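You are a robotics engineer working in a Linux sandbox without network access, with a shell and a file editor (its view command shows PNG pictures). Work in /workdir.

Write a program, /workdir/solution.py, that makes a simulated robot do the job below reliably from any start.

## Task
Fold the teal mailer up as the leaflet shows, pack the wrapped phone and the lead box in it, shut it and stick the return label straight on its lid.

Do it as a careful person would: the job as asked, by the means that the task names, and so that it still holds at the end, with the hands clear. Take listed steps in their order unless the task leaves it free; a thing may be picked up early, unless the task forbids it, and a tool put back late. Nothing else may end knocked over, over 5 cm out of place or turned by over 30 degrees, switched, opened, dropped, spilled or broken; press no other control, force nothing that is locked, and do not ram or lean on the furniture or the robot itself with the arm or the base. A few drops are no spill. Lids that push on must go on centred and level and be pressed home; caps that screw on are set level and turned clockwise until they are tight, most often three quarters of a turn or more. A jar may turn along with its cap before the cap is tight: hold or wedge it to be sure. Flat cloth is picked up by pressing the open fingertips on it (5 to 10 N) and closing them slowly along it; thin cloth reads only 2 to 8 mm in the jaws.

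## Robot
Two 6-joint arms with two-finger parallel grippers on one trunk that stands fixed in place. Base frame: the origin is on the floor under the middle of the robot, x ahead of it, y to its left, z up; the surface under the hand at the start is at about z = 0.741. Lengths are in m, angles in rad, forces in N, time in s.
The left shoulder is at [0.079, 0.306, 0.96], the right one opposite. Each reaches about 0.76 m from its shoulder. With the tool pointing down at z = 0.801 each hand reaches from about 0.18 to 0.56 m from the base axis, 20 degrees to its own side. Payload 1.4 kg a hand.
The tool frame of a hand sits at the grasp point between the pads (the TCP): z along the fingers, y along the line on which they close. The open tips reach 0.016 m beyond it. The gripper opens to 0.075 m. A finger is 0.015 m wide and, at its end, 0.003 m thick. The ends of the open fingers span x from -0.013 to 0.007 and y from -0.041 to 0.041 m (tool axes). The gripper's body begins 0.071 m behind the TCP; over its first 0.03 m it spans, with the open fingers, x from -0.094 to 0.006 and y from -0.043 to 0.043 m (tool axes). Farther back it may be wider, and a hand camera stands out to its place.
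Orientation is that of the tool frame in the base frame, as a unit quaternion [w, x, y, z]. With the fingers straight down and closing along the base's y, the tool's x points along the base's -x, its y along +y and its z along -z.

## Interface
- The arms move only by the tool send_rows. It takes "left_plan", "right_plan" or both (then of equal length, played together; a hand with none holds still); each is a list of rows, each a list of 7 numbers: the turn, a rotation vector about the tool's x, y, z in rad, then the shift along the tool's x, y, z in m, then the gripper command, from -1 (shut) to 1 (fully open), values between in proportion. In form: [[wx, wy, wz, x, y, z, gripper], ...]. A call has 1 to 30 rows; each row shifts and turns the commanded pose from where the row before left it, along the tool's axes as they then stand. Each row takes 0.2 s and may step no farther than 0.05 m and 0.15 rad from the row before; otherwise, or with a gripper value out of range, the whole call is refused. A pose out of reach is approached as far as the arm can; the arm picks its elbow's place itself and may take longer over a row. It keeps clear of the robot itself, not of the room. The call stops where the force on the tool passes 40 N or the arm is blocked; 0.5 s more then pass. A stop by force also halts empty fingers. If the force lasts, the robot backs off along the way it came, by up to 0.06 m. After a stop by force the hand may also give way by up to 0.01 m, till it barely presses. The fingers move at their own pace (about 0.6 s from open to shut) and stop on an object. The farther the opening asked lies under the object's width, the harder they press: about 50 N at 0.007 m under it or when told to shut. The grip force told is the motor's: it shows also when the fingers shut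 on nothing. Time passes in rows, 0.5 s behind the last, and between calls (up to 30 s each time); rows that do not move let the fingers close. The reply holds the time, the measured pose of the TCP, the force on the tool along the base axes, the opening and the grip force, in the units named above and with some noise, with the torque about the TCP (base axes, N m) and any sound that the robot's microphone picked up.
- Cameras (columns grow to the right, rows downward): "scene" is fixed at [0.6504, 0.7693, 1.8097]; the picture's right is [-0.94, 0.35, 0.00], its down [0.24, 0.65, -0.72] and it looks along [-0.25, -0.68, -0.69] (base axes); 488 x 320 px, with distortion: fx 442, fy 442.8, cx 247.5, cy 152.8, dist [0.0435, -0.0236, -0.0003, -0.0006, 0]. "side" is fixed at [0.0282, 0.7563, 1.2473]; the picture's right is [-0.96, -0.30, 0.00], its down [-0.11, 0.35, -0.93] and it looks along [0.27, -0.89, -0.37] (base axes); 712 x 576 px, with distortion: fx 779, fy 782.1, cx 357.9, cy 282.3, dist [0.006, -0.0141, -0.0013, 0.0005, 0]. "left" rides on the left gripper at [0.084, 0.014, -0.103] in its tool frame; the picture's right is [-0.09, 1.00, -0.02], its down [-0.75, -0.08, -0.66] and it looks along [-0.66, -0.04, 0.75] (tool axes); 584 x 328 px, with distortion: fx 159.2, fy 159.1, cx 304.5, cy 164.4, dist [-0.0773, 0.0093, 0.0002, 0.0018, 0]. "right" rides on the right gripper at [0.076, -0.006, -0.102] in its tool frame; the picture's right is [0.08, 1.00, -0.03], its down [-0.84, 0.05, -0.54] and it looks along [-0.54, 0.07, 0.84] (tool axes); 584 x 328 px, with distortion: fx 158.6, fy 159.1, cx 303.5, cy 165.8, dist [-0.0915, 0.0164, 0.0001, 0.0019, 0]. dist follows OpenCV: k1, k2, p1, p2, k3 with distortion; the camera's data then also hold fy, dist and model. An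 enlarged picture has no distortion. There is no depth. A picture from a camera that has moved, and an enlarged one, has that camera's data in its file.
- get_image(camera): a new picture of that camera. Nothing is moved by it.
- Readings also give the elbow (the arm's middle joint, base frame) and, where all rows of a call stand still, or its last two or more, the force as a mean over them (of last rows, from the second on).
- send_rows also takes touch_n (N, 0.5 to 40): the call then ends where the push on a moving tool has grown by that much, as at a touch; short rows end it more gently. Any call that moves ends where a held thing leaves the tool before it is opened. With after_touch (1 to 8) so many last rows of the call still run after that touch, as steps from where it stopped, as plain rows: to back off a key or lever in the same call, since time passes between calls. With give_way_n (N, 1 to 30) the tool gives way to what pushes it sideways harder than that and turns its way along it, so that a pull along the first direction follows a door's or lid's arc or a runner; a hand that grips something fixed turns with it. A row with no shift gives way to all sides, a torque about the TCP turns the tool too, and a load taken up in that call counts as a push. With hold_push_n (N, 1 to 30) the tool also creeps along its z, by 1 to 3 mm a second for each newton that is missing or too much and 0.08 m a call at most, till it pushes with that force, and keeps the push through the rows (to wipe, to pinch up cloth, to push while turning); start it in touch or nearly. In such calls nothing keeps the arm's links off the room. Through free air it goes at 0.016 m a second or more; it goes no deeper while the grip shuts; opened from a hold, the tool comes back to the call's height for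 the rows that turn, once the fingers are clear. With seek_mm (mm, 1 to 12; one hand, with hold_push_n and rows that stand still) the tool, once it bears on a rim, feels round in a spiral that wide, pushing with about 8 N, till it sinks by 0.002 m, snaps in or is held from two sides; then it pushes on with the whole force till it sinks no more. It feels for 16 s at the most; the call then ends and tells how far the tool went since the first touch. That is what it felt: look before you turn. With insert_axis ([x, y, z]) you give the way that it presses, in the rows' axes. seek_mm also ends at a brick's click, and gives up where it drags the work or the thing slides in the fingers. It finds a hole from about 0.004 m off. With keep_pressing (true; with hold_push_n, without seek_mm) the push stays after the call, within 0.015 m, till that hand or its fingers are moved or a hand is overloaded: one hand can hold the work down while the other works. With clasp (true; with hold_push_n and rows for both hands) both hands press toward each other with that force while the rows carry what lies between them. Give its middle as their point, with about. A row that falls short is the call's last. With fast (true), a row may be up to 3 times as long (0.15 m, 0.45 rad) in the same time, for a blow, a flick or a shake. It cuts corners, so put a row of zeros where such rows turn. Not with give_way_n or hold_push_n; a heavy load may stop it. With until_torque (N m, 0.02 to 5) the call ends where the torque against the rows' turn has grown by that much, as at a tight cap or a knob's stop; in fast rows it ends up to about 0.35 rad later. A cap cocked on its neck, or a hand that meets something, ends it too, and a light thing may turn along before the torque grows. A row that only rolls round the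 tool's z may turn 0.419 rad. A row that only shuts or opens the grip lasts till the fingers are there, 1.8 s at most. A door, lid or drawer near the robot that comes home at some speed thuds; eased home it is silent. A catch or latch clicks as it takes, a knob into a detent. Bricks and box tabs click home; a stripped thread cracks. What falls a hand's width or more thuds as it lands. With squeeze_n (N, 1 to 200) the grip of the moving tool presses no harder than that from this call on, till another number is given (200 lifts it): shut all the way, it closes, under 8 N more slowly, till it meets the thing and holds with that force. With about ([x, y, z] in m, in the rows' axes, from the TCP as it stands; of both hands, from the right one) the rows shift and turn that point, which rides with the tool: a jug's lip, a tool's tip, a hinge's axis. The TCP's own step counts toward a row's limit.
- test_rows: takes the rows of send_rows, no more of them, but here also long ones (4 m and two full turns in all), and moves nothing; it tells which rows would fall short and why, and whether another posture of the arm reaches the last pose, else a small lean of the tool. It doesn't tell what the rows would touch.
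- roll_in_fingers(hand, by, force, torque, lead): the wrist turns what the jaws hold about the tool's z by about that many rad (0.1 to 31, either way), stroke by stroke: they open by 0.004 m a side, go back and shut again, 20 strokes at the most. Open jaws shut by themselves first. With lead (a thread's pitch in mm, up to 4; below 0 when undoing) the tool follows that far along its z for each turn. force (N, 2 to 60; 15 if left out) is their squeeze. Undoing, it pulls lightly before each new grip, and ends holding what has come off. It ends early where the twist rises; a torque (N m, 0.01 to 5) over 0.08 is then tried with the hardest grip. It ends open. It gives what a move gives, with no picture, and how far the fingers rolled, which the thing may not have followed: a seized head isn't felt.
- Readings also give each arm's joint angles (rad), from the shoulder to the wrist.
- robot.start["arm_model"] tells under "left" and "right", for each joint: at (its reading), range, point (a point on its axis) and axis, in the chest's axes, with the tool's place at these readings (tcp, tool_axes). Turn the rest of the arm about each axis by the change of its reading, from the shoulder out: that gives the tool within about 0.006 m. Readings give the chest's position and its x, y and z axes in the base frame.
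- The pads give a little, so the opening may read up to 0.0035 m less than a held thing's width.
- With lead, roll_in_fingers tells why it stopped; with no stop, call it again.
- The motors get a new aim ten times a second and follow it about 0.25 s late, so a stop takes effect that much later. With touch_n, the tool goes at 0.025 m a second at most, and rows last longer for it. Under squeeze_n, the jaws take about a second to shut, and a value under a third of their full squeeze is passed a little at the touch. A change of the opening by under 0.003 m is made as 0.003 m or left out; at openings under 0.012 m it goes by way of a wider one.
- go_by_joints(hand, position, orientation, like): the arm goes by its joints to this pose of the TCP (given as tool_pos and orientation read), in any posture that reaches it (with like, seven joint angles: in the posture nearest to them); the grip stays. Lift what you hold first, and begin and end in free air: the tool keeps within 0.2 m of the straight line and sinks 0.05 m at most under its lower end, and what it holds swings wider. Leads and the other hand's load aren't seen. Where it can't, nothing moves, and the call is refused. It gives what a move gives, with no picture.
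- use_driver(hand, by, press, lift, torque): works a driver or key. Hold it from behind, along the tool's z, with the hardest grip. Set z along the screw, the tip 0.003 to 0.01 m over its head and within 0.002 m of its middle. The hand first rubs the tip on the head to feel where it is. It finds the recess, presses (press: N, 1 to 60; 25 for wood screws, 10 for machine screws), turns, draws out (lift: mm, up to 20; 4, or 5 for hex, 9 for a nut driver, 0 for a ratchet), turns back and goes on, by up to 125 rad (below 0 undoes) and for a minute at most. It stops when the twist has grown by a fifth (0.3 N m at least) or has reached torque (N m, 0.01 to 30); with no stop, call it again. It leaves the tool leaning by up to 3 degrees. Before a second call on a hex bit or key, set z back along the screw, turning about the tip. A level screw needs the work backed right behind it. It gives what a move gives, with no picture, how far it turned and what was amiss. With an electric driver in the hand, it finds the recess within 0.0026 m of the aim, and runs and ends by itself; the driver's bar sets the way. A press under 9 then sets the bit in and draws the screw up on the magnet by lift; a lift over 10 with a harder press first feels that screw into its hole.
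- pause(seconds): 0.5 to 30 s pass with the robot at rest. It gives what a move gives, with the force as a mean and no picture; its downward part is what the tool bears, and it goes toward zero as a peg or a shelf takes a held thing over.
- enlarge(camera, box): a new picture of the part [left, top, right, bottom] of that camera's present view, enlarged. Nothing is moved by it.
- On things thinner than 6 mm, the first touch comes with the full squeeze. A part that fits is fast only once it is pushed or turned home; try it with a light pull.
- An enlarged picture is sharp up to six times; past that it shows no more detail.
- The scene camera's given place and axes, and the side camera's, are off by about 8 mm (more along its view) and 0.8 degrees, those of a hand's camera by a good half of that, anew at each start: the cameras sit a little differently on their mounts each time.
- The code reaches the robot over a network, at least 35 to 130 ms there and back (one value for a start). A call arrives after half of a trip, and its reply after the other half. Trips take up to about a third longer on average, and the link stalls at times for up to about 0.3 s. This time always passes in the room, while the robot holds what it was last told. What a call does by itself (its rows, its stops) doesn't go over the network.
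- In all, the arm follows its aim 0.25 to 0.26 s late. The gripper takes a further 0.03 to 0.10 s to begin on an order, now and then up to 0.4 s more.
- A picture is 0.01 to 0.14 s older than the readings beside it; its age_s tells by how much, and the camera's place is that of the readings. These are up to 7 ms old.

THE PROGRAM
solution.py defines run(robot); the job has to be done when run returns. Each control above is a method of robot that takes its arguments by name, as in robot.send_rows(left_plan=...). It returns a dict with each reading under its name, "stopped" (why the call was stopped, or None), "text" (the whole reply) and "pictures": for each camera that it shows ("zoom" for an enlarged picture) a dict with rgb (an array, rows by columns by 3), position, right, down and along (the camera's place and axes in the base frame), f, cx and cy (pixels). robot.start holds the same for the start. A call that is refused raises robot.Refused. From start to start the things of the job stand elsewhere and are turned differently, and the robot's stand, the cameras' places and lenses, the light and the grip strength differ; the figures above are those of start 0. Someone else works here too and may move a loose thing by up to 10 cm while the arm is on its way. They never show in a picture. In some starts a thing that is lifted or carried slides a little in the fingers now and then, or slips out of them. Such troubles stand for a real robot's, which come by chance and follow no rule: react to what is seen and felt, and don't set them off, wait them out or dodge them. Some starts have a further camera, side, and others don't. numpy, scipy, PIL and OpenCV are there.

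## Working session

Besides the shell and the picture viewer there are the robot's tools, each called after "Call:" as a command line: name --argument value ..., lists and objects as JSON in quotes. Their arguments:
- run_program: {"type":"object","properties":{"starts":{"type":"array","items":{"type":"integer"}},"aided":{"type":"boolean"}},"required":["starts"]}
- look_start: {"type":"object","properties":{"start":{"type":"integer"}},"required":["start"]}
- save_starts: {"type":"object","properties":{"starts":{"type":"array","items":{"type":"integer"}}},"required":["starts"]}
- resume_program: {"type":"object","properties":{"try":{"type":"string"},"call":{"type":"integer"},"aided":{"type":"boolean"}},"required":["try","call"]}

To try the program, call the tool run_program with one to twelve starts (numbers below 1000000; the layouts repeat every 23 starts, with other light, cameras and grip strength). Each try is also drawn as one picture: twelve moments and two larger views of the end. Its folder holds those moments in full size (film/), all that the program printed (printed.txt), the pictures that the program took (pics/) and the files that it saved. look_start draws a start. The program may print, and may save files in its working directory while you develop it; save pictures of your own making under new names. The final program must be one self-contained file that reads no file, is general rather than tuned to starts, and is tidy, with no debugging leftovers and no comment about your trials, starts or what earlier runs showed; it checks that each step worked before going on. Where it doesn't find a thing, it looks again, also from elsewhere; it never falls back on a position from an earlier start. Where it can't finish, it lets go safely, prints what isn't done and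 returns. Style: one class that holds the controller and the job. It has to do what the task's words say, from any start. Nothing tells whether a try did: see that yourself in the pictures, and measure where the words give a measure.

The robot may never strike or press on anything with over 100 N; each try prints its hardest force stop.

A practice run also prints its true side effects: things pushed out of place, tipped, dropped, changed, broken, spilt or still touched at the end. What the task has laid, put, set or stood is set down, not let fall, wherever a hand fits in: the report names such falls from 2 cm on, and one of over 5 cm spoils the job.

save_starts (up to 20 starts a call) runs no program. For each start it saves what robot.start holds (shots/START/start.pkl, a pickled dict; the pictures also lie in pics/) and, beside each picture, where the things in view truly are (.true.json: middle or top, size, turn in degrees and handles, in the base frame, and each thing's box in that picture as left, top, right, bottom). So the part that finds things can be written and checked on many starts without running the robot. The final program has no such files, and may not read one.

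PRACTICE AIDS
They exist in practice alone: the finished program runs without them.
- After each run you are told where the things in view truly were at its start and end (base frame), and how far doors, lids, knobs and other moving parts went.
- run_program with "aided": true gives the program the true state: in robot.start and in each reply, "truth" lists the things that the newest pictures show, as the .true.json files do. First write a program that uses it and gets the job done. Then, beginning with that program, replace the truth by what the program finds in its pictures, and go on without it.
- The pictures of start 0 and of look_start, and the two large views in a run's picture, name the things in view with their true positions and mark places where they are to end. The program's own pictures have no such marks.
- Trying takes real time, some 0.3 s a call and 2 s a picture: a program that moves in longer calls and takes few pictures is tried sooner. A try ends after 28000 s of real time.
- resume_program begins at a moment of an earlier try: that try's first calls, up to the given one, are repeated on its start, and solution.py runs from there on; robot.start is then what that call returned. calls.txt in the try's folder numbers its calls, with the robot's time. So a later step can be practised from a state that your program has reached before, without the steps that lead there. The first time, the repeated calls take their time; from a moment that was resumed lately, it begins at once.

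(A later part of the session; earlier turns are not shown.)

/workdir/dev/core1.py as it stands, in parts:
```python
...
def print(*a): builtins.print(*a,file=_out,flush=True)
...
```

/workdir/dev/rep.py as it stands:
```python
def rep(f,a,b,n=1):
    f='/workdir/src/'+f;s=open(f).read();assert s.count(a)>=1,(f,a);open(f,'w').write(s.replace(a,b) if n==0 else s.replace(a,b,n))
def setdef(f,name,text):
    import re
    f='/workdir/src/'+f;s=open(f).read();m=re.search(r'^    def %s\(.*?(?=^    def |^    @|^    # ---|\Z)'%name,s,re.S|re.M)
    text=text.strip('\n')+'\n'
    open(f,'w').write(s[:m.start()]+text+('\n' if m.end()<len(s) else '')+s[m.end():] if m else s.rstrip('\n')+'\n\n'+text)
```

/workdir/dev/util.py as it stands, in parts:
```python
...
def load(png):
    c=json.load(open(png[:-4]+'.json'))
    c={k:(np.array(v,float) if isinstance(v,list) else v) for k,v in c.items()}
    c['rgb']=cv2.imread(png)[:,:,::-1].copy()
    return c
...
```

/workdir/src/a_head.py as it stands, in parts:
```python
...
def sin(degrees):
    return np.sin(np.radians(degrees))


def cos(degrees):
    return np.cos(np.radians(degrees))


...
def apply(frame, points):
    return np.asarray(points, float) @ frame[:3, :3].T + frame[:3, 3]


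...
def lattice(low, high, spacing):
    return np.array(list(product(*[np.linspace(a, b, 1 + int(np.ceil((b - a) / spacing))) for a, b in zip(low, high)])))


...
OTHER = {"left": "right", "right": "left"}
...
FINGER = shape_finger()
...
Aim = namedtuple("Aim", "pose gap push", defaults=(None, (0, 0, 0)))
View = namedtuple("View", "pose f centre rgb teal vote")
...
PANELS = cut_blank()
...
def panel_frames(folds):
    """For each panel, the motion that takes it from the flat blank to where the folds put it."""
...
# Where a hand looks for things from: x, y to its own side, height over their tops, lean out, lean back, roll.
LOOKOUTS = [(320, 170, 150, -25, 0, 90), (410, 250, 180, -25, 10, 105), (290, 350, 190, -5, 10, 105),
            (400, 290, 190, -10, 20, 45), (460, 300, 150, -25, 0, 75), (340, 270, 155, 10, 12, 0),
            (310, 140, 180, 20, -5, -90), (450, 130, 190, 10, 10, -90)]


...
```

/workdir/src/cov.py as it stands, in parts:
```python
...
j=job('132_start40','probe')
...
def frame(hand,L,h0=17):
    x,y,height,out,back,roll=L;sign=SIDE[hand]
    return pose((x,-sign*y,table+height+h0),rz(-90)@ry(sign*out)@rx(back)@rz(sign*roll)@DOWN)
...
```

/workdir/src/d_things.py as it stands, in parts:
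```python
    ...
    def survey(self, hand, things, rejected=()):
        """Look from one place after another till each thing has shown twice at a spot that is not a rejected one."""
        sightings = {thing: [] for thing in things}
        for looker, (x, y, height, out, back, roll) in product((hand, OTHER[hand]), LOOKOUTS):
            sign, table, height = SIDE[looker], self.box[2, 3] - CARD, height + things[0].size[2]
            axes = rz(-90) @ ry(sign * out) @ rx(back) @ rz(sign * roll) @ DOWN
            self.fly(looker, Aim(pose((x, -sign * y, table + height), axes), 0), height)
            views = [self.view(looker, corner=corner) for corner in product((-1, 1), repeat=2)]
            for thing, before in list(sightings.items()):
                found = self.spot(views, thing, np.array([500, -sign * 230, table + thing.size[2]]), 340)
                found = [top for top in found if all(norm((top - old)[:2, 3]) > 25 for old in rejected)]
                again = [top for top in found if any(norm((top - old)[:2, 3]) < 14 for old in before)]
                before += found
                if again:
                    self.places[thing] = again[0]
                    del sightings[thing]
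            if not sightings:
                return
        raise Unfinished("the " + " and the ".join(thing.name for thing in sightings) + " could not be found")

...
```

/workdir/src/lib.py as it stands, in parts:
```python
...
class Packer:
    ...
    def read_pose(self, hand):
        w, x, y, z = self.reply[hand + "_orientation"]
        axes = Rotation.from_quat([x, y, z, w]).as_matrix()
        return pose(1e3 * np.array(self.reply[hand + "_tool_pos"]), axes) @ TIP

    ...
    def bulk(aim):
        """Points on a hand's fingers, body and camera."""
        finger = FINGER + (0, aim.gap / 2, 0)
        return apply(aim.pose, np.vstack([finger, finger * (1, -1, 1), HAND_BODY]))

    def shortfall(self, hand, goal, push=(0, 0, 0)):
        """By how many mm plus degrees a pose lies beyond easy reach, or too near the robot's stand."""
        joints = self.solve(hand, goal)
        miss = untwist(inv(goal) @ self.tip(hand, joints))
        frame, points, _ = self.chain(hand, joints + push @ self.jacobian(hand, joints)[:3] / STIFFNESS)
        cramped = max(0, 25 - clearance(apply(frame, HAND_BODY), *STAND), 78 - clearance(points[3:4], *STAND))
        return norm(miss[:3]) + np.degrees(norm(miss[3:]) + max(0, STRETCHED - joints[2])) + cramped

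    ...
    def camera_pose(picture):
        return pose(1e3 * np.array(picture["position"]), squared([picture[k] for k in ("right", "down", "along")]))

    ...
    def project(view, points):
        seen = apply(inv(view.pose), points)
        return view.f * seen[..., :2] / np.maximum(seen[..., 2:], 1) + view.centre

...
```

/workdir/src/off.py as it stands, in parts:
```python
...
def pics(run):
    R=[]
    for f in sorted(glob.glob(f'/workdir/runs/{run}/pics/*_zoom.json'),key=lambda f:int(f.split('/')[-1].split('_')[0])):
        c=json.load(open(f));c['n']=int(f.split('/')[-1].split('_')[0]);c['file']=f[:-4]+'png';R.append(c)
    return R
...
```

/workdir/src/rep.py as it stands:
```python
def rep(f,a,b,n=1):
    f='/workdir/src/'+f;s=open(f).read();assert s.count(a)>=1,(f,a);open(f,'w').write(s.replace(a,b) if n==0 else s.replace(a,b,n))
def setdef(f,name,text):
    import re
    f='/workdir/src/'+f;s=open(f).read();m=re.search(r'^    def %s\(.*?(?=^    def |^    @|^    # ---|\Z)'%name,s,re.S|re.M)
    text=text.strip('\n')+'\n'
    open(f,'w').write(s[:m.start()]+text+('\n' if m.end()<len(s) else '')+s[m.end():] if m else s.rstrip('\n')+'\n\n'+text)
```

```bash
cd /workdir; cat > src/cov2.py <<'E'
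from cov import *
cams=[]
for f in sorted(glob.glob('/workdir/shots/*/start.pkl')):
    s=pickle.load(open(f,'rb'));j.reply=s;c=s['pictures']['left']
    cams.append((inv(j.read_pose('left'))@j.camera_pose(c),c['f'],np.array([c['cx'],c['cy']]),np.array(c['rgb'].shape[1::-1])))
rng=np.random.default_rng(1)
def pts(lo,hi,n):
    p=rng.uniform(lo,hi,(n,2));a=rng.uniform(0,360,n);r=rng.uniform(20,100,n)
    return np.c_[p+np.c_[cos(a),sin(a)]*r[:,None],np.full(n,table+17)]
A=pts((320,385),(520,440),300)
rim=lattice((-42,-78,0),(42,78,0),40)
def seen(L,P,boxup=True,lim=58):
    T=frame('left',L);B=j.bulk(Aim(T,0));n=2*len(FINGER);R=[]
    for m,f,c,sz in cams:
        eye=T@m;v=View(eye,f,c,None,None,None);M=np.ones((sz[1],sz[0]),np.uint8)
        for part in (B[:n],apply(T,lattice((-98,-50,-108),(6,50,-70),15))):
            s=apply(inv(eye),part);part=part[s[:,2]>5]
            cv2.fillConvexPoly(M,cv2.convexHull(np.int32(j.project(v,part).clip(-5e3,5e3))),0)
        if boxup:
            for fr,p in zip(FR,PANELS.values()):
                q=apply(fr,np.c_[p.outline,np.zeros(len(p.outline))])
                if (apply(inv(eye),q)[:,2]>5).all(): cv2.fillPoly(M,[np.int32(j.project(v,q).clip(-5e3,5e3))],0)
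        px=j.project(v,P[:,None]+rim);ok=((px>2)&(px<sz-3)).all((1,2));px=np.int32(px.clip(0,sz-1))
        d=P-eye[:3,3]
        R.append(ok&M[px[...,1],px[...,0]].all(1)&(np.degrees(np.arctan2(norm(d[:,:2],axis=1),-d[:,2]))<lim))
    return np.array(R).astype(np.int8)
FR=j.box@panel_frames(j.folds)
E
time dev/T <<'E'
from cov2 import *
print([(tuple(c[3]),round(c[1])) for c in cams][:27])
base=sum(seen(L,A) for L in LOOKOUTS);print('now',(base>=2).mean(),(base>=3).mean())
C=[L for L in product((320,380,440,500),(340,400,460,520),(190,),(-25,0,20),(0,15,30),(-90,-45,0,45,90))]
C=[L for L in C if j.shortfall('left',frame('left',L))<.5 and j.shortfall('left',frame('left',L,75))<.5];print(len(C))
S=[seen(L,A) for L in C]
for k in range(6):
    sc=[(np.array([0,.3,1,1.3,1.4])[np.minimum(base+s,4)]).mean() for s in S];b=int(np.argmax(sc));base=base+S[b];S[b]=0*S[b]
    print(C[b],(base>=2).mean(),(base>=3).mean())
E
```

```text
[((np.int64(584), np.int64(328)), 159), ((np.int64(584), np.int64(328)), 178), ((np.int64(584), np.int64(328)), 164), ((np.int64(584), np.int64(328)), 175), ((np.int64(584), np.int64(328)), 193), ((np.int64(584), np.int64(328)), 173), ((np.int64(584), np.int64(328)), 182), ((np.int64(584), np.int64(328)), 172), ((np.int64(584), np.int64(328)), 177), ((np.int64(584), np.int64(328)), 188), ((np.int64(584), np.int64(328)), 181), ((np.int64(584), np.int64(328)), 183), ((np.int64(584), np.int64(328)), 179), ((np.int64(584), np.int64(328)), 172), ((np.int64(584), np.int64(328)), 164), ((np.int64(584), np.int64(328)), 186), ((np.int64(584), np.int64(328)), 196), ((np.int64(584), np.int64(328)), 180), ((np.int64(584), np.int64(328)), 163), ((np.int64(584), np.int64(328)), 192), ((np.int64(584), np.int64(328)), 171), ((np.int64(584), np.int64(328)), 190), ((np.int64(584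), np.int64(328)), 195), ((np.int64(584), np.int64(328)), 253), ((np.int64(584), np.int64(328)), 187), ((np.int64(584), np.int64(328)), 189), ((np.int64(584), np.int64(328)), 226)]
now 0.4248148148148148 0.2730864197530864
488
(320, 340, 190, 20, 15, 0) 0.8565432098765432 0.3993827160493827
(320, 340, 190, 20, 30, -45) 0.9250617283950617 0.7917283950617284
(500, 340, 190, 0, 15, -90) 0.9869135802469136 0.8679012345679012
(440, 400, 190, -25, 0, 90) 0.9893827160493828 0.9619753086419753
(500, 520, 190, 0, 15, 90) 0.9967901234567901 0.9824691358024691
(380, 520, 190, 0, 30, 45) 0.9990123456790123 0.9917283950617284
real	0m18.257s
user	0m18.292s
sys	0m0.076s
```

```bash
cd /workdir/src; python3 - <<'E'
from rep import *
rep('a_head.py','''LOOKOUTS = [(320, 170, 150, -25, 0, 90), (410, 250, 180, -25, 10, 105), (290, 350, 190, -5, 10, 105),
            (400, 290, 190, -10, 20, 45), (460, 300, 150, -25, 0, 75), (340, 270, 155, 10, 12, 0),
            (310, 140, 180, 20, -5, -90), (450, 130, 190, 10, 10, -90)]
''','''NEAR_LOOKOUTS = [(320, 170, 150, -25, 0, 90), (410, 250, 180, -25, 10, 105), (290, 350, 190, -5, 10, 105),
                 (400, 290, 190, -10, 20, 45), (460, 300, 150, -25, 0, 75), (340, 270, 155, 10, 12, 0),
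                 (310, 140, 180, 20, -5, -90), (450, 130, 190, 10, 10, -90)]
FAR_LOOKOUTS = [(320, 340, 190, 20, 30, -45), (500, 340, 190, 0, 15, -90), (320, 340, 190, 20, 15, 0),
                (440, 400, 190, -25, 0, 90), (480, 480, 190, 0, 15, 80)]
LOOKOUTS = {"left": NEAR_LOOKOUTS + FAR_LOOKOUTS, "right": NEAR_LOOKOUTS}
''')
rep('d_things.py','''        for looker, (x, y, height, out, back, roll) in product((hand, OTHER[hand]), LOOKOUTS):
''','''        rounds = [(looker, *lookout) for looker in (hand, OTHER[hand]) for lookout in LOOKOUTS[looker]]
        for looker, x, y, height, out, back, roll in rounds:
''')
rep('d_things.py','np.array([500, -sign * 230, table + thing.size[2]]), 340)','np.array([500, -sign * 260, table + thing.size[2]]), 370)')
E
grep -n LOOKOUTS *.py | grep -v '^lib\|^cov'; cat e_fold.py | sed -n '/def fold_wing/,$p'
```

```text
a_head.py:291:NEAR_LOOKOUTS = [(320, 170, 150, -25, 0, 90), (410, 250, 180, -25, 10, 105), (290, 350, 190, -5, 10, 105),
a_head.py:294:FAR_LOOKOUTS = [(320, 340, 190, 20, 30, -45), (500, 340, 190, 0, 15, -90), (320, 340, 190, 20, 15, 0),
a_head.py:296:LOOKOUTS = {"left": NEAR_LOOKOUTS + FAR_LOOKOUTS, "right": NEAR_LOOKOUTS}
d_things.py:23:        rounds = [(looker, *lookout) for looker in (hand, OTHER[hand]) for lookout in LOOKOUTS[looker]]
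tmp0.py:4:base=sum(seen(L,A) for L in LOOKOUTS);print('now',(base>=2).mean(),(base>=3).mean())
    def fold_wing(self, hand):
        """Sweep a wing round with one finger, and pinch it toward the lid with the other behind that."""
        def finger(angle, radius=38, gap=None):
            depth = radius * sin(angle)
            gap = gap or max(14, depth + 10)
            aim = self.at(hand, 86 + radius * cos(angle), 58 - min(depth, gap), 112, 52, 0, 90, gap, -1)
            return self.turned(aim, (0, 56, 58), rx(5))

        last = finger(140, 42 if self.folds[hand + " lid wing"] < 60 else 50, 13)
        self.take_front_wall(OTHER[hand])
        self.move(hand, self.at(hand, 165, 20, 120, 45, 5, 90, 14), self.at(hand, 160, 80, 110, 52, 0, 90, 14))
        self.move(hand, finger(-35, 48), *map(finger, (0, 20, 40, 65, 90, 110, 130)),
                  last._replace(push=self.box[:3, :3] @ (-SIDE[hand], 0, 0.6)), speed=35)
        self.see(hand, 'wing', -1)
        self.wait(3)
        self.move(hand, finger(140, 42, 50), finger(90, 50, 70), finger(45, 75, 70), speed=50)
        self.move(hand, self.at(hand, 165, 20, 120, 45, 5, 90, 50))
        self.leave_front_wall(OTHER[hand])
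        self.ready(*HANDS)
        self.folds[hand + " lid wing"] = 90
        self.look("lid", hand + " lid wing")

    def on_tuck(self, u, lid, tuck, radius, back, gap, finger, push):
        """An aim for the left hand on the tuck flap, were the lid and the flap folded by these angles."""
        v = 56 - 110 * sin(lid) - radius * sin(lid + tuck)
        w = 58 + 110 * cos(lid) + radius * cos(lid + tuck)
        return self.turned(self.at("left", u, v, w, 30, 0, 90, gap, finger, push), (0, v, w), rx(back))

    def crease_tuck(self):
        """Pinch the tuck flap and bend it over while bearing down, so that the mailer stays put."""
        hand, down = "left", (0, 1.5, -8)

        def pinch(lid, tuck, gap=0, radius=25, push=(0, 0, 0)):
            return self.on_tuck(15, lid, tuck, radius, lid + tuck, gap, 0, push)

        lid = self.folds["lid"] + self.folds["back wall"] - 90
        self.fly(hand, pinch(lid, 0, 50, 70), 240)
        self.move(hand, pinch(lid, 0, 50), pinch(lid, 0, 13), speed=60)
        self.watch("right")
        self.squeeze(hand, 30)
        self.move(hand, pinch(-2, 0, push=(0, 0, -8)), pinch(-6, 25, push=down), pinch(-9, 50, push=down), speed=40)
        self.move(hand, pinch(-12, 80, push=down), pinch(-14, 104, push=down), speed=40)
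        self.wait(2)
        self.see(hand, '100')
        self.move(hand, pinch(-7, 85, push=(0, 1, -6)), pinch(0, 60), speed=40)
        self.release(hand, 30)
        self.move(hand, pinch(0, 60, 30, 75))
        self.ready(hand)
        self.folds["tuck flap"] = 60
        self.look("lid", "tuck flap")

    def shut_lid(self):
        """Pinch the tuck flap toward the lid, swing both down, let it go inside the front wall and press it home.

        The right fingers lie behind the back wall meanwhile, so that the mailer cannot slide out of the pinch.
        """
        hand = "left"

        def wedge(lid, tuck=108, radius=37, slant=27, spare=0, inward=0.8, onward=1):
            back = min(lid - slant, 45)
            gap = min(OPEN, (radius * sin(tuck) + 1.5) / cos(back - lid) + spare)
            return self.on_tuck(-30, lid, tuck, radius, back, gap, -1, rx(lid + 19) @ (0, -onward, -inward))

        def press(w, back, gap, force):
            return self.turned(self.at(hand, -30, -15, w, 30, 0, 90, gap, 1, (0, 0, -force)), (0, -15, w), rx(back))

        behind = [self.at("right", *point) for point in ((175, 50, 90, 40), (140, 76, 45, 47), (40, 75, 36, 48))]
        lid, tuck = self.folds["lid"] + self.folds["back wall"] - 90, self.folds["tuck flap"]
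        lids = np.linspace(lid, np.clip(lid, 23, 45), 4)
        self.fly(hand, wedge(lid, tuck - 20, 43, -10, 25, 0, 0), 220)
        self.settle(hand)
        self.watch("right")
        self.move("right", *behind)
        self.move("right", self.at("right", 40, 68, 36, 48), speed=30)
        self.move(hand, wedge(lid, tuck, 42, -8, 16, 1, 0), wedge(lids[1], 80, 41, 6, 8, 2.1, 0.2),
                  wedge(lids[2], 97, 39, 18, 6, 1.9, 0.4), wedge(lids[3], inward=1.5, onward=0.7), speed=30)
        self.see(hand, 'seat', -1)
        self.move(hand, *map(wedge, np.linspace(lids[3], 72, 7)[1:]), speed=30)
        self.see(hand, 'l72', -1)
        self.move(hand, press(79, 28, 42, 2), press(77, 0, 48, 2), press(76, 0, 70, 2), speed=30)
        self.move(hand, press(60, 0, 70, 2), press(58, 0, 70, 6), speed=20)
        self.see(hand, 'press', 1)
        self.move("right", *behind[::-1])
        self.let_go(hand)
        self.ready(*HANDS)
        self.wait(3)
        self.folds.update({"lid": 91, "tuck flap": 88})
        self.peek('free')
        self.look("lid", or_else=AJAR)
        if self.folds["lid"] < 70:
            self.look("lid", "tuck flap")
```

View /workdir/runs/134_start301/film.png

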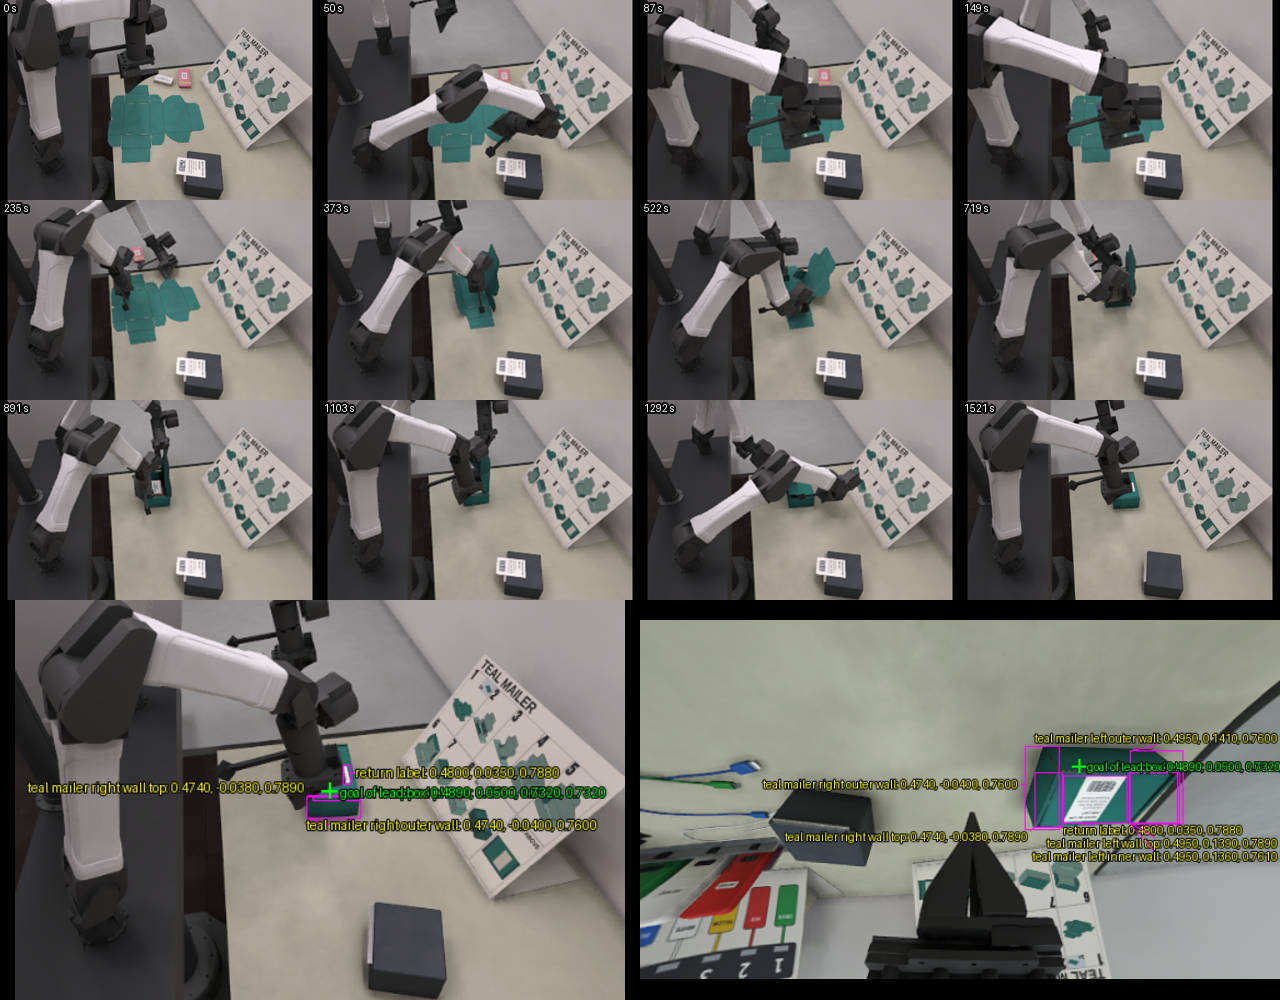

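```bash
cd /workdir; dev/T <<'E'
for run in ('134_start301','134_start302'):
    calls=[l.split() for l in open(f'/workdir/runs/{run}/calls.txt') if 'enlarge' in l]
    P=pics(run)
    print(run,' '.join('%s/%.0f:%d%s'%(c[0],float(c[1]),p['n'],'') for c,p in zip(calls,P) if float(c[1])>800))
E
sed -n '1,/def raise_back_wall/p' src/e_fold.py
```

```text
134_start301 484/804:536 490/812:542 494/819:546 495/819:547 497/824:549 502/829:554 509/839:561 514/846:567 520/854:573 524/860:577 525/860:578 527/865:580 536/875:589 551/912:605 552/912:606 554/918:608 563/927:617 578/964:633 579/964:634 581/970:636 585/975:640 600/1012:656 601/1012:657 603/1017:659 612/1027:668 627/1064:684 628/1064:685 630/1070:687 634/1075:691 646/1093:703 647/1093:704 651/1102:708 660/1123:718 661/1123:719 671/1136:729 685/1174:744 686/1174:745 694/1188:753 708/1225:768 709/1225:769 717/1239:777 731/1276:791 732/1276:792 737/1287:797 751/1323:812 752/1324:813 758/1336:819 772/1373:834 773/1373:835 777/1383:839 778/1383:840 779/1384:841 780/1384:842 783/1387:845 784/1387:846 785/1387:847 786/1387:848 788/1392:850 820/1438:883 822/1439:885 854/1516:918 855/1517:919 858/1521:922 859/1521:923
134_start302 496/801:548 503/810:555 507/816:559 513/824:565 517/830:570 518/830:571 520/835:573 523/839:576 538/875:592 539/875:593 541/880:595 548/887:602 563/925:618 564/925:619 566/930:621 575/939:630 587/957:642 588/957:643 592/965:647 601/986:657 602/986:658 611/998:667 625/1034:682 626/1034:683 630/1044:687 631/1044:688 632/1044:689 633/1044:690 636/1047:693 637/1047:694 638/1047:695 639/1047:696 642/1050:699 643/1050:700 644/1051:701 645/1051:702 647/1055:704 674/1092:732 676/1093:734 695/1158:754 696/1158:755 699/1162:758 700/1162:759

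    # ------------------------------------------------------------ folding

    def ready(self, *hands):
        """Bring hands to where they overlook the mailer, with the fingers out of the line of sight."""
        for hand in hands:
            self.fly(hand, self.at(hand, 205, max(-85, 260 - self.box[0, 3]), 140, 3,
                                   np.clip((self.box[0, 3] - 340) / 6, 0, 12)), 110)

    def drag(self):
        """Slide the blank to the work place with a hand on each outer wall."""
        shift, spots = self.bench @ inv(self.box), {}
        for hand in HANDS:
            options = [self.at(hand, 120, v, 1, 10, back, roll).pose
                       for v, roll, back in product((-10, 35, 85), (90, 60), (0, 10, 20, 30))
                       if v < 56 or not self.folds["back wall"]]
            spots[hand] = min(options, key=lambda spot: round(sum(
                self.shortfall(hand, raised(frame, height)) for frame in (spot, shift @ spot) for height in (0, 50))))
            self.fly(hand, Aim(raised(spots[hand], 20), 0), 90)
        self.move_both({hand: [spots[hand], Aim(spots[hand], 0, (0, 0, -3))] for hand in HANDS}, 40)
        ends = {hand: shift @ self.tip(hand) for hand in HANDS}
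        aims = {hand: shift @ spots[hand] for hand in HANDS}
        for _ in range(3):
            self.move_both({hand: [Aim(aims[hand], 0, (0, 0, -3))] for hand in HANDS}, 40)
            aims = {hand: pose((ends[hand] - self.tip(hand))[:3, 3].clip(-15, 15) * (0.8, 0.8, 0)) @ aims[hand]
                    for hand in HANDS}
        self.move_both({hand: [shift @ spots[hand], raised(shift @ spots[hand], 90)] for hand in HANDS})
        self.box = self.bench
        self.look()

    def tow(self):
        """Slide the mailer to the work place by its upright front wall."""
        hand = min(HANDS, key=lambda hand: round(self.shortfall(hand, self.wall_grip(hand, height=80).pose)))
        self.take_front_wall(hand)
        self.move(hand, self.wall_grip(hand))
        self.box = self.bench
        self.move(hand, self.wall_grip(hand, height=6), speed=40)
        self.leave_front_wall(hand)
        self.ready(*HANDS)
        self.look()

    def shove(self):
        """Slide the shut mailer to the work place with the left fingertips on its lid."""
        def pads(w, force=0):
            return self.at("left", 0, -10, w, 0, 20, 0, 70, push=(0, 0, -force))

        self.fly("left", pads(80), 110)
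        self.move("left", pads(58), pads(58, 4), speed=40)
        self.box = self.bench
        self.move("left", pads(58, 4), pads(58), pads(80), speed=40)
        self.ready("left")
        self.look(hands=["left"])

    def put_in_place(self, tolerance=35):
        """Bring the mailer to the work place, if it lies farther from it than a tolerance and can be taken hold of."""
        if 20 < self.folds["lid"] <= 85:
            return
        for _ in range(4):
            if distance(self.box, self.bench) < tolerance:
                return
            slide = self.shove if self.folds["lid"] > 85 else self.tow if self.folds["front wall"] > 68 else self.drag
            slide()
        if distance(self.box, self.bench) > 35:
            raise Unfinished("the mailer could not be slid to where both hands reach it")

    def hold(self, hand, u, v, out, back, roll, force, height=80):
        """Press the card onto the table with shut fingers, leaning back farther if the reach asks for it."""
        far = self.box[0, 3] + v > 420
        while far and back < 45 and self.shortfall(hand, self.at(hand, u, v, 40, out, back, roll).pose) > 1:
            back += 4
        spot = self.at(hand, u, v, 2, out, back, roll).pose
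        self.fly(hand, Aim(raised(spot, 20), 0), height)
        self.move(hand, spot, Aim(spot, 0, (0, 0, -force)), speed=40)

    def let_go(self, hand):
        spot = self.arms[hand].goal
        self.move(hand, spot, raised(spot, 20), speed=60)

    def bite(self, tilt, angle=32):
        """Turn the flat left wing up by its edge, which sticks to a pad seated on the table; the angle reached."""
        hand = "left"

        def pad(turn, beyond, above=0, force=0, press=0):
            reach, height = 82.5 + 50 * cos(turn) + beyond, 50 * sin(turn) + 6 * sin(tilt) + above
            return self.at(hand, reach, 174, height, 8 - 0.4 * turn, tilt, 0, 20, 1, (-force, 0, -press))

        self.fly(hand, pad(0, 6, 10), 30)
        self.settle(hand)
        self.move(hand, pad(0, 6, -1.5), pad(0, 6, -1.5, 0, 3), speed=18)
        self.move(hand, *[pad(0, -3, -1.5, force, 3) for force in (0, 2, 4, 6)], speed=18)
        for force in (8, 10, 12):
            if self.box[:3, 0] @ (self.tip(hand) - pad(0, 0).pose)[:3, 3] >= 0:
                break
            self.move(hand, pad(0, -3, -1.5, force, 3))
        self.move(hand, pad(0, -3, -1.5, 5, 4), pad(0, -3, -1.5, 5, 18), pad(0, -3, -1.5, 6, 18))
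        self.move(hand, pad(0, -3, 0, 6))
        seat, turn, reached = self.tip(hand)[2, 3], 0, 0
        while turn < angle + 10 and reached < angle - 3:
            turn += np.clip((angle - reached) / 3, 2, 8)
            self.move(hand, pad(turn, -3, 0, 6), speed=15)
            rise = np.degrees(np.arcsin(np.clip((self.tip(hand)[2, 3] - seat) / 46, 0, 1)))
            if norm((self.tip(hand) - pad(rise, -3).pose)[:2, 3]) > 12:
                break
            reached = rise
        self.move(hand, pad(turn, -3, 0, 3), pad(turn, 0), pad(turn / 2, 14, 12), pad(turn / 2, 24, 12), speed=40)
        self.shot(half=30, p=self.tip(hand)[:3, 3], save=False);self.note('bite',tilt,reached,'rest',self.ang('left lid wing'))
        return reached

    def scoop(self, tilt):
        """Catch the raised edge of the left wing with shut fingers, and roll them in under it."""
        hand, low = "left", 6 * sin(tilt) - 1

        def fingers(u, w, out, force=0, press=0):
            return self.at(hand, u, 174, low + w, out, tilt, push=(-force, 0, -press))

        self.move(hand, fingers(141, 12, 18), speed=60)
        self.settle(hand)
        self.move(hand, fingers(141, 0, 18), fingers(141, 0, 18, 0, 2),
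                  *[fingers(131, 0, 18, force, 2) for force in (0, 2, 4, 5)], speed=18)
        self.move(hand, fingers(129, 8, 26, 3), fingers(122, 13, 46), speed=18)
        self.move(hand, self.at(hand, 114, 172, 10, 60, 20), speed=30)
        self.shot(half=60, p=self.tip(hand)[:3, 3], save=False);self.where(hand, 'scoop')

    def overlap(self, touch, name, angle):
        """How far shut fingers would sink into a panel's outer face, were it folded by an angle, and that way."""
        index = NAMES.index(name)
        frame = self.box @ panel_frames({**self.folds, name: angle})[index]
        points = apply(inv(frame), self.bulk(Aim(touch, 0))[:2 * len(FINGER)])
        return CARD + points[panel_at(points) == index, 2].max(initial=-99), frame[:3, 2]

    def against(self, hand, name, angle, spot, lean):
        """An aim that lays the shut fingers on a panel's outer face, were it folded by an angle."""
        frame = self.box @ panel_frames({**self.folds, name: angle})[NAMES.index(name)]
        touch = pose(apply(frame, (SIDE[hand] * spot[0], spot[1], 0)), self.at(hand, 0, 0, 0, *lean).pose[:3, :3])
        depth, inward = self.overlap(touch, name, angle)
        touch = pose(-depth * inward) @ touch
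        return Aim(raised(touch, max(0, self.box[2, 3] + 6 - touch[2, 3])), 0)

    def crease(self, hand, name, finger, start, turn):
        """Fold a panel well over and hold it there, so that it springs back only to about square."""
        self.move(hand, *[finger(angle) for angle in np.linspace(start, turn, 8)], speed=50)
        aim = turn
        for _ in range(4):
            angles = np.arange(turn + 5, turn - 40, -1)
            felt = next((angle for angle in angles if self.overlap(self.tip(hand), name, angle)[0] > 0), turn - 40)
            if felt > turn - 2 or aim > turn + 28:
                break
            aim += min(1.3 * (turn - felt), 14)
            self.move(hand, finger(aim), speed=50)
        self.wait(3)
        self.shot(save=False);self.where(hand, 'over %.0f' % turn)

    def press_wall(self, hand, name, finger, start, turn, force, clear):
        """Fold a wall over till its ears bear on the sides, press it on from there, and ease it back."""
        self.move(hand, *[finger(angle) for angle in np.linspace(start, turn, 7)], speed=50)
        push = self.box[:3, :3] @ (0, -0.55 * force * PANELS[name].outward[1], -force)
        self.move(hand, finger(turn)._replace(push=push))
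        self.wait(3)
        self.shot(save=False);self.where(hand, 'pressed %.0f' % force)
        self.move(hand, *map(finger, (turn, 135, 110, 85)), clear, speed=70)

    def raise_back_wall(self):
```

```bash
cd /workdir; dev/P 134_start301 a 4 400 605 606 633 634 656 657 684 685 718 719 744 745 768 769 791 792 812 813 834 835
```

```text
(no output)
```

View /workdir/view/a.png

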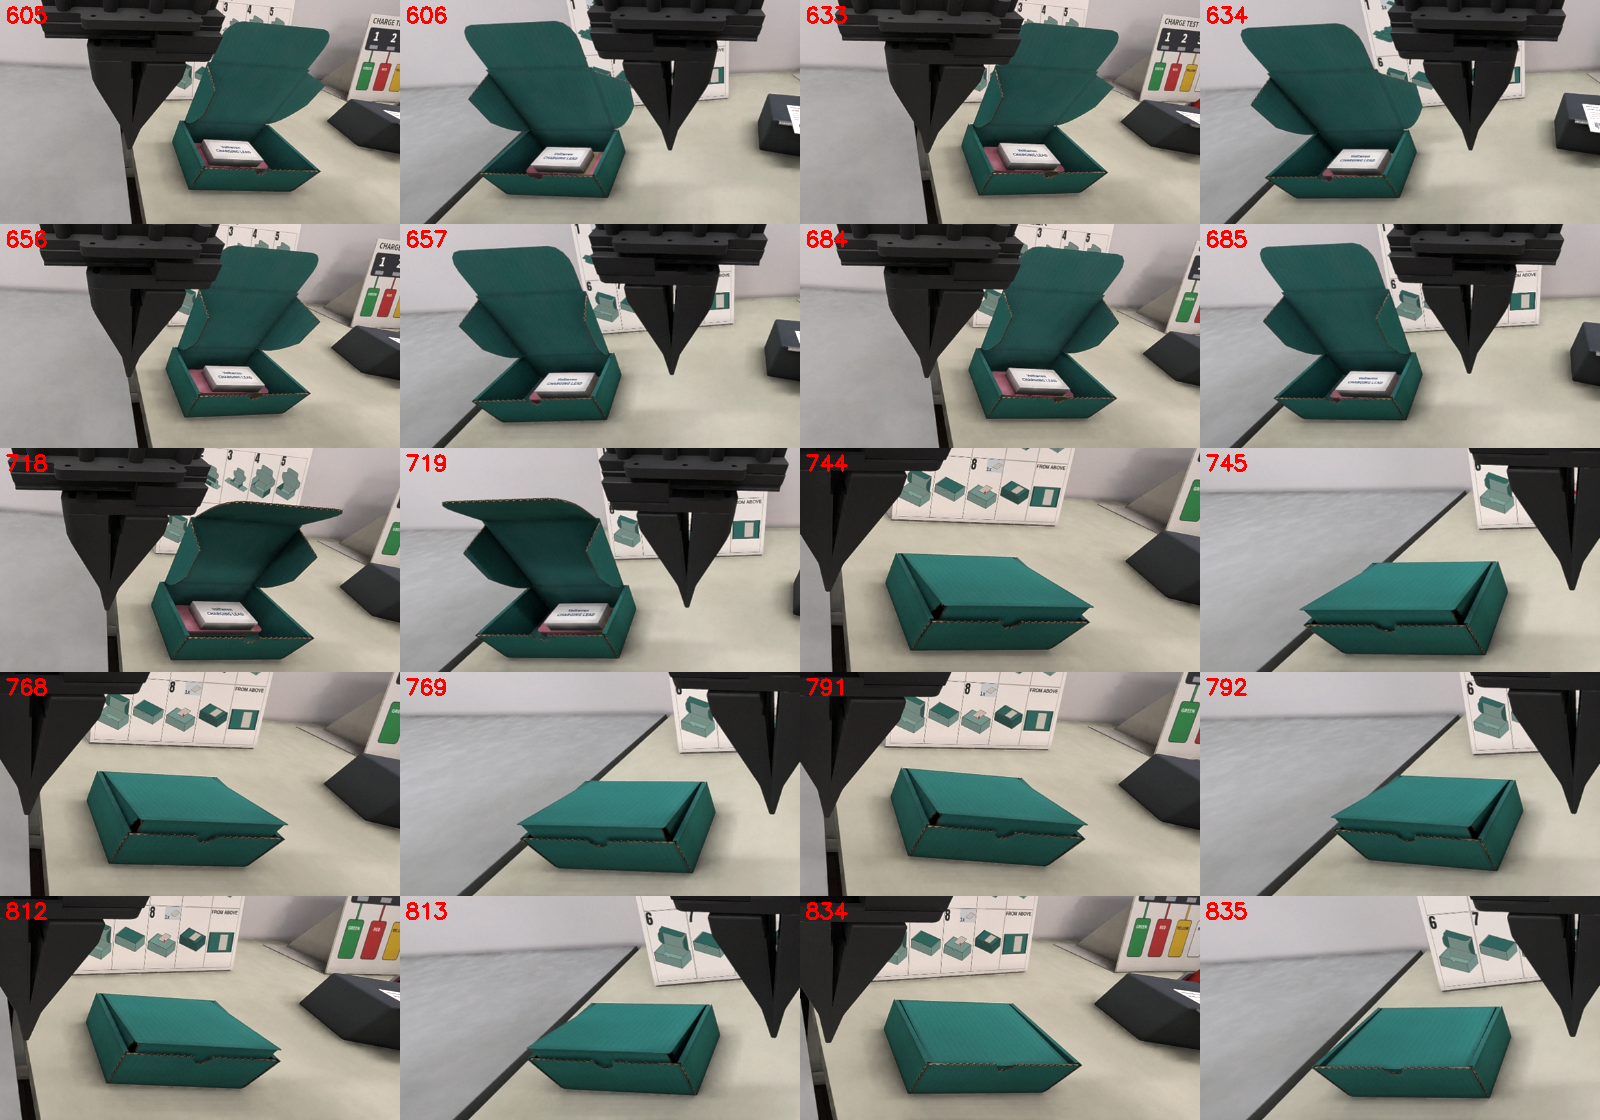

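```bash
cd /workdir; cat src/dev.py | head -150; ls runs | grep -o '^[0-9]*' | sort -n | uniq -c | tail -30 | tr '\n' ' '
```

```text
# ================================================================ development harness
import pickle, base64, zlib, time, sys, traceback
np.set_printoptions(suppress=True, linewidth=220, precision=1)
OUT = open('out.txt', 'w')
def vec(a, d=0): return '(' + ','.join('%.*f' % (d, x) for x in a) + ')'
def short(n): return ''.join(w[0] for w in n.split()) if 'wing' not in n else n[0]+'W'
STRICT = False
class Spy:
    def __init__(s, robot): s.r = robot; s.n = 0; s.truth = {}; s.fresh = set(); s.take(robot.start); s.t = robot.start['time_s']
    def take(s, r, moved=True):
        if moved: s.fresh = set()
        for t in r.get('truth', []):
            n = t['name'].replace('teal mailer ', ''); s.truth[n] = t; s.fresh.add(n)
    def __getattr__(s, k):
        f = getattr(s.r, k)
        if k in ('start', 'Refused'): return f
        def g(**kw):
            r = f(**kw); s.n += 1; s.take(r, k not in ('enlarge', 'get_image', 'test_rows')); s.t = r.get('time_s', s.t)
            if k in ('send_rows', 'go_by_joints', 'pause'):
                extra = [l for l in r['text'].split('\n') if not l.startswith(('left_', 'right_', 'chest', 'time_s')) and ('joints allow' not in l or 'reach' in l or 'lean' in l) and not l.startswith('stops so far')]
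                extra += [l[-90:] for l in r['text'].split('\n') if l not in extra and re.search('click|thud|sound|heard|crack', l)]
                if extra: print('  !! call', s.n, 't%.0f' % s.t, [a for a in kw if 'plan' in a], 'STOP' if r['stopped'] else '', ' '.join(extra).replace('out of reach, approached as far as the arm can','short').replace('; the commanded pose is now the measured one','')[:330], file=OUT, flush=True)
                if r['stopped'] and STRICT and 'left the tool' not in r['text']: raise RuntimeError('force stop')
            return r
        return g
class Dev(Packer):
    saved = []
    def note(s, *a): print('[%d t%.0f c%.0f]' % (s.robot.n, s.robot.t, time.process_time()), *a, file=OUT, flush=True)
    def true_box(s):
        m = s.robot.truth['teal mailer']; return pose(1e3*np.array(m['centre']), rz(m['yaw']))
    def report(s, tag='', names=()):
        R = s.robot
        f = ' '.join('%s=%.0f%s' % (short(n), s.folds[n], '(%.0f)' % R.truth[n]['now'] if n in R.fresh else '') for n in NAMES[1:] if n in names or n in ('front wall','back wall') and s.folds[n] or abs(s.ang(n)-s.folds[n]) > 7)
        e = ''
        if 'teal mailer' in R.fresh:
            if not hasattr(s, 'G'): s.G = s.box[:3, 3] - s.true_box()[:3, 3]; s.note('gauge', s.G)
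            e = 'err %s %.1f tilt %s' % ((s.box[:2, 3] - s.G[:2] - s.true_box()[:2, 3]).round(), heading(s.box) - heading(s.true_box()), R.truth['teal mailer']['tilt'])
        s.note(tag, s.box[:2, 3].round(), '%.1f' % heading(s.box), e, f)
    def interpret(s, views, ranges, or_else=()):
        before = dict(G=getattr(s,'G',None), box=s.box, folds=dict(s.folds), ranges=ranges, or_else=or_else, n=s.robot.n, views=[(v.pose, v.f, v.centre, cv2.imencode('.png', v.rgb.round().astype(np.uint8))[1]) for v in views], truth={n: s.robot.truth[n] for n in s.robot.fresh})
        r = Packer.interpret(s, views, ranges, or_else)
        pickle.dump(dict(before, after=(s.box, s.folds)), open('look%04d.pkl' % s.robot.n, 'wb'))
        s.report('look %d %.2f' % (r.count, r.share), ranges)
        if r.share < .3 or any(abs(s.folds[n] - s.ang(n)) > 30 for n in NAMES[1:]): s.note('?? MISREAD')
        return r
    def view(s, hand, points=None, corner=None):
        v = Packer.view(s, hand, points, corner)
        if KEEP: pickle.dump(dict(view=(v.pose, v.f, v.centre, cv2.imencode('.png', v.rgb.round().astype(np.uint8))[1]), box=s.box, folds=s.folds, truth=s.robot.truth), open('view%04d.pkl' % s.robot.n, 'wb'))
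        return v
    def move_both(s, paths, speed=100):
        r = Packer.move_both(s, paths, speed)
        for h in paths:
            a = s.arms[h]
            print(SIDE[h], norm(a.push), *a.joints.round(4), *s.read_joints(h), *a.sense.round(2), *s.error_terms(h, a.joints, a.sense)[1].round(2), file=open('lag.txt', 'a'))
        return r
    def where(s, hand, tag='', finger=0):
        m = [SIDE[hand], 1, 1]; B = inv(s.box)
        s.note(tag, hand[0], vec(apply(B @ s.tip(hand), (0, -SIDE[hand]*finger*500*s.reply[hand+'_finger_gap'], 0))*m, 1), 'miss', vec(B[:3, :3] @ (s.tip(hand) - s.arms[hand].goal)[:3, 3]*m), 'rot %.0f' % np.degrees(norm(untwist(inv(s.tip(hand)) @ s.arms[hand].goal)[3:])), 'F', vec(B[:3, :3] @ s.reply[hand+'_ft_force']*m), 'gap %.1f' % (1e3*s.reply[hand+'_finger_gap']),
               ' '.join('%s=%.0f' % (short(n), s.robot.truth[n]['now']) for n in NAMES[1:] if n in s.robot.fresh and abs(s.robot.truth[n]['now']) > 2))
    def pad(s, hand, finger=1): return apply(inv(s.box) @ s.tip(hand), (0, -SIDE[hand]*finger*500*s.reply[hand+'_finger_gap'], 0))*[SIDE[hand], 1, 1]
    def ang(s, n): return s.robot.truth[n]['now'] if n in s.robot.fresh else np.nan
    def things(s):
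        s.note('things', *['%s %s %.0f err %s %.0f%s' % (t.name[:4], vec(p[:2, 3]), heading(p), vec(p[:2, 3] - s.G[:2] - 1e3*np.array(s.robot.truth[t.name]['centre'][:2])), wrap(heading(p) - s.robot.truth[t.name]['yaw'], 90), '' if t.name in s.robot.fresh else '?') for t, p in s.places.items() if t.name in s.robot.truth])
    def shot(s, cam='side', half=170, p=None, save=True):
        S = s.cams.get(cam)
        if S is None: return
        q = apply(inv(s.camera_pose(S)), apply(s.box, (0, 20, 60)) if p is None else p); u = S['f']*q[:2]/q[2] + (S['cx'], S['cy']); k = half*S['f']/q[2]; H, W = S['shape']
        r = s.robot.enlarge(camera=cam, box=[int(max(0, u[0]-k*W/H)), int(max(0, u[1]-k)), int(min(W, u[0]+k*W/H)), int(min(H, u[1]+k))])
        if save: cv2.imwrite('s%04d.png' % s.robot.n, r['pictures']['zoom']['rgb'][..., ::-1])
    def peek(s, tag='', *names):
        s.shot(); s.shot('scene', save=False); R = s.robot
        for h in HANDS:
            if not {'front wall','back wall',*names} <= R.fresh: R.get_image(camera=h)
        B = inv(s.box); m = R.truth['teal mailer']
        loc = lambda n: vec(apply(B, 1e3*np.array(R.truth[n]['centre']) + s.G)) if n in R.fresh else '?'
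        s.note(tag, loc('teal mailer'), 'yaw %.0f tilt %s' % (m['yaw'] - heading(s.box), m['tilt']), *[short(n) + loc(n) for n in names], *['%s=%.0f' % (short(n), R.truth[n]['now']) for n in NAMES[1:] if n in R.fresh and abs(R.truth[n]['now']) > 2 and (abs(R.truth[n]['now'] - s.folds[n]) > 6 or n in NAMES[1:3] or n[-3:] == 'top' and s.folds[n] < 90)])
    def snap(s, hand, points=None):
        v = s.view(hand, points); cv2.imwrite('s%04d.png' % s.robot.n, np.uint8(v.rgb[::-1, ::-1, ::-1]))
    def see(s, hand, tag='', finger=0):
        s.peek(); s.robot.fresh = set(); s.where(hand, tag, finger)
    def trial(s, name):
        done = s.__dict__.setdefault('tried', set())
        if name in done or name not in TRIAL: return False
        done.add(name); on = int(s.arms['left'].zero[0]*1000) % TRIAL[name] == 0
        if on: s.note('TRIAL', name)
        return on
    def ok(s, x): assert x
    def adopt(s):
        s.peek('adopt'); m = s.true_box(); s.box = pose(np.r_[m[:2, 3] + s.G[:2], s.box[2, 3]], m[:3, :3])
        for n in NAMES[1:]: s.folds[n] = s.robot.truth[n]['now'] if n in s.robot.fresh else s.folds[n]
    def checkpoint(s, name):
        d = {k: v for k, v in s.__dict__.items() if k not in ('robot', 'reply')}; d['places'] = {t.name: p for t, p in s.places.items()}
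        pickle.dump(dict(d=d, n=s.robot.n, key=s.reply['left_joint angles']+s.reply['right_joint angles']), open('ck_%s.pkl' % name, 'wb')); s.note('== checkpoint', name, 'call', s.robot.n)
def run(robot):
    spy = Spy(robot); stages = STAGES
    if RESUME:
        key = np.array(robot.start['left_joint angles']+robot.start['right_joint angles'])
        ck = min(pickle.loads(zlib.decompress(base64.b64decode(RESUME))), key=lambda c: abs(key-c['key']).max())
        job = Dev.__new__(Dev); job.__dict__.update(ck['d']); job.robot = spy; job.reply = robot.start; spy.n = ck['n']; job.clicks = 0
        for a in job.arms.values(): a.source = getattr(a, 'source', None)
        job.places = {t: ck['d']['places'][t.name] for t in (PHONE, LEAD_BOX, LABEL) if t.name in ck['d'].get('places', {})}
    else:
        job = Dev(spy); job.cams = {k: dict({a: b for a, b in v.items() if a != 'rgb'}, shape=v['rgb'].shape[:2]) for k, v in robot.start['pictures'].items()}
    try:
        for name in stages:
            assert any(job.attempt(getattr(job, name)) for _ in range(3)); job.wait(0.5); job.checkpoint(name)
    except Exception:
        job.note('FAILED', repr(sys.exc_info()[1]), [(f.name, f.lineno) for f in traceback.extract_tb(sys.exc_info()[2])][1:])

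        job.wait(0.5)
        for n in NAMES[1:]: job.folds[n] = spy.truth[n]['now'] if n in spy.truth else job.folds[n]
        job.checkpoint('fail')
      1 105       1 106       1 107       1 108       1 109       1 110      12 111      12 112       1 113       1 114       1 115       1 116       1 117      12 118       1 119       6 120      12 121      12 122      11 123       1 124       1 125       8 126       1 127       1 128       1 129       1 130       1 131       1 132       1 133      12 134 
```

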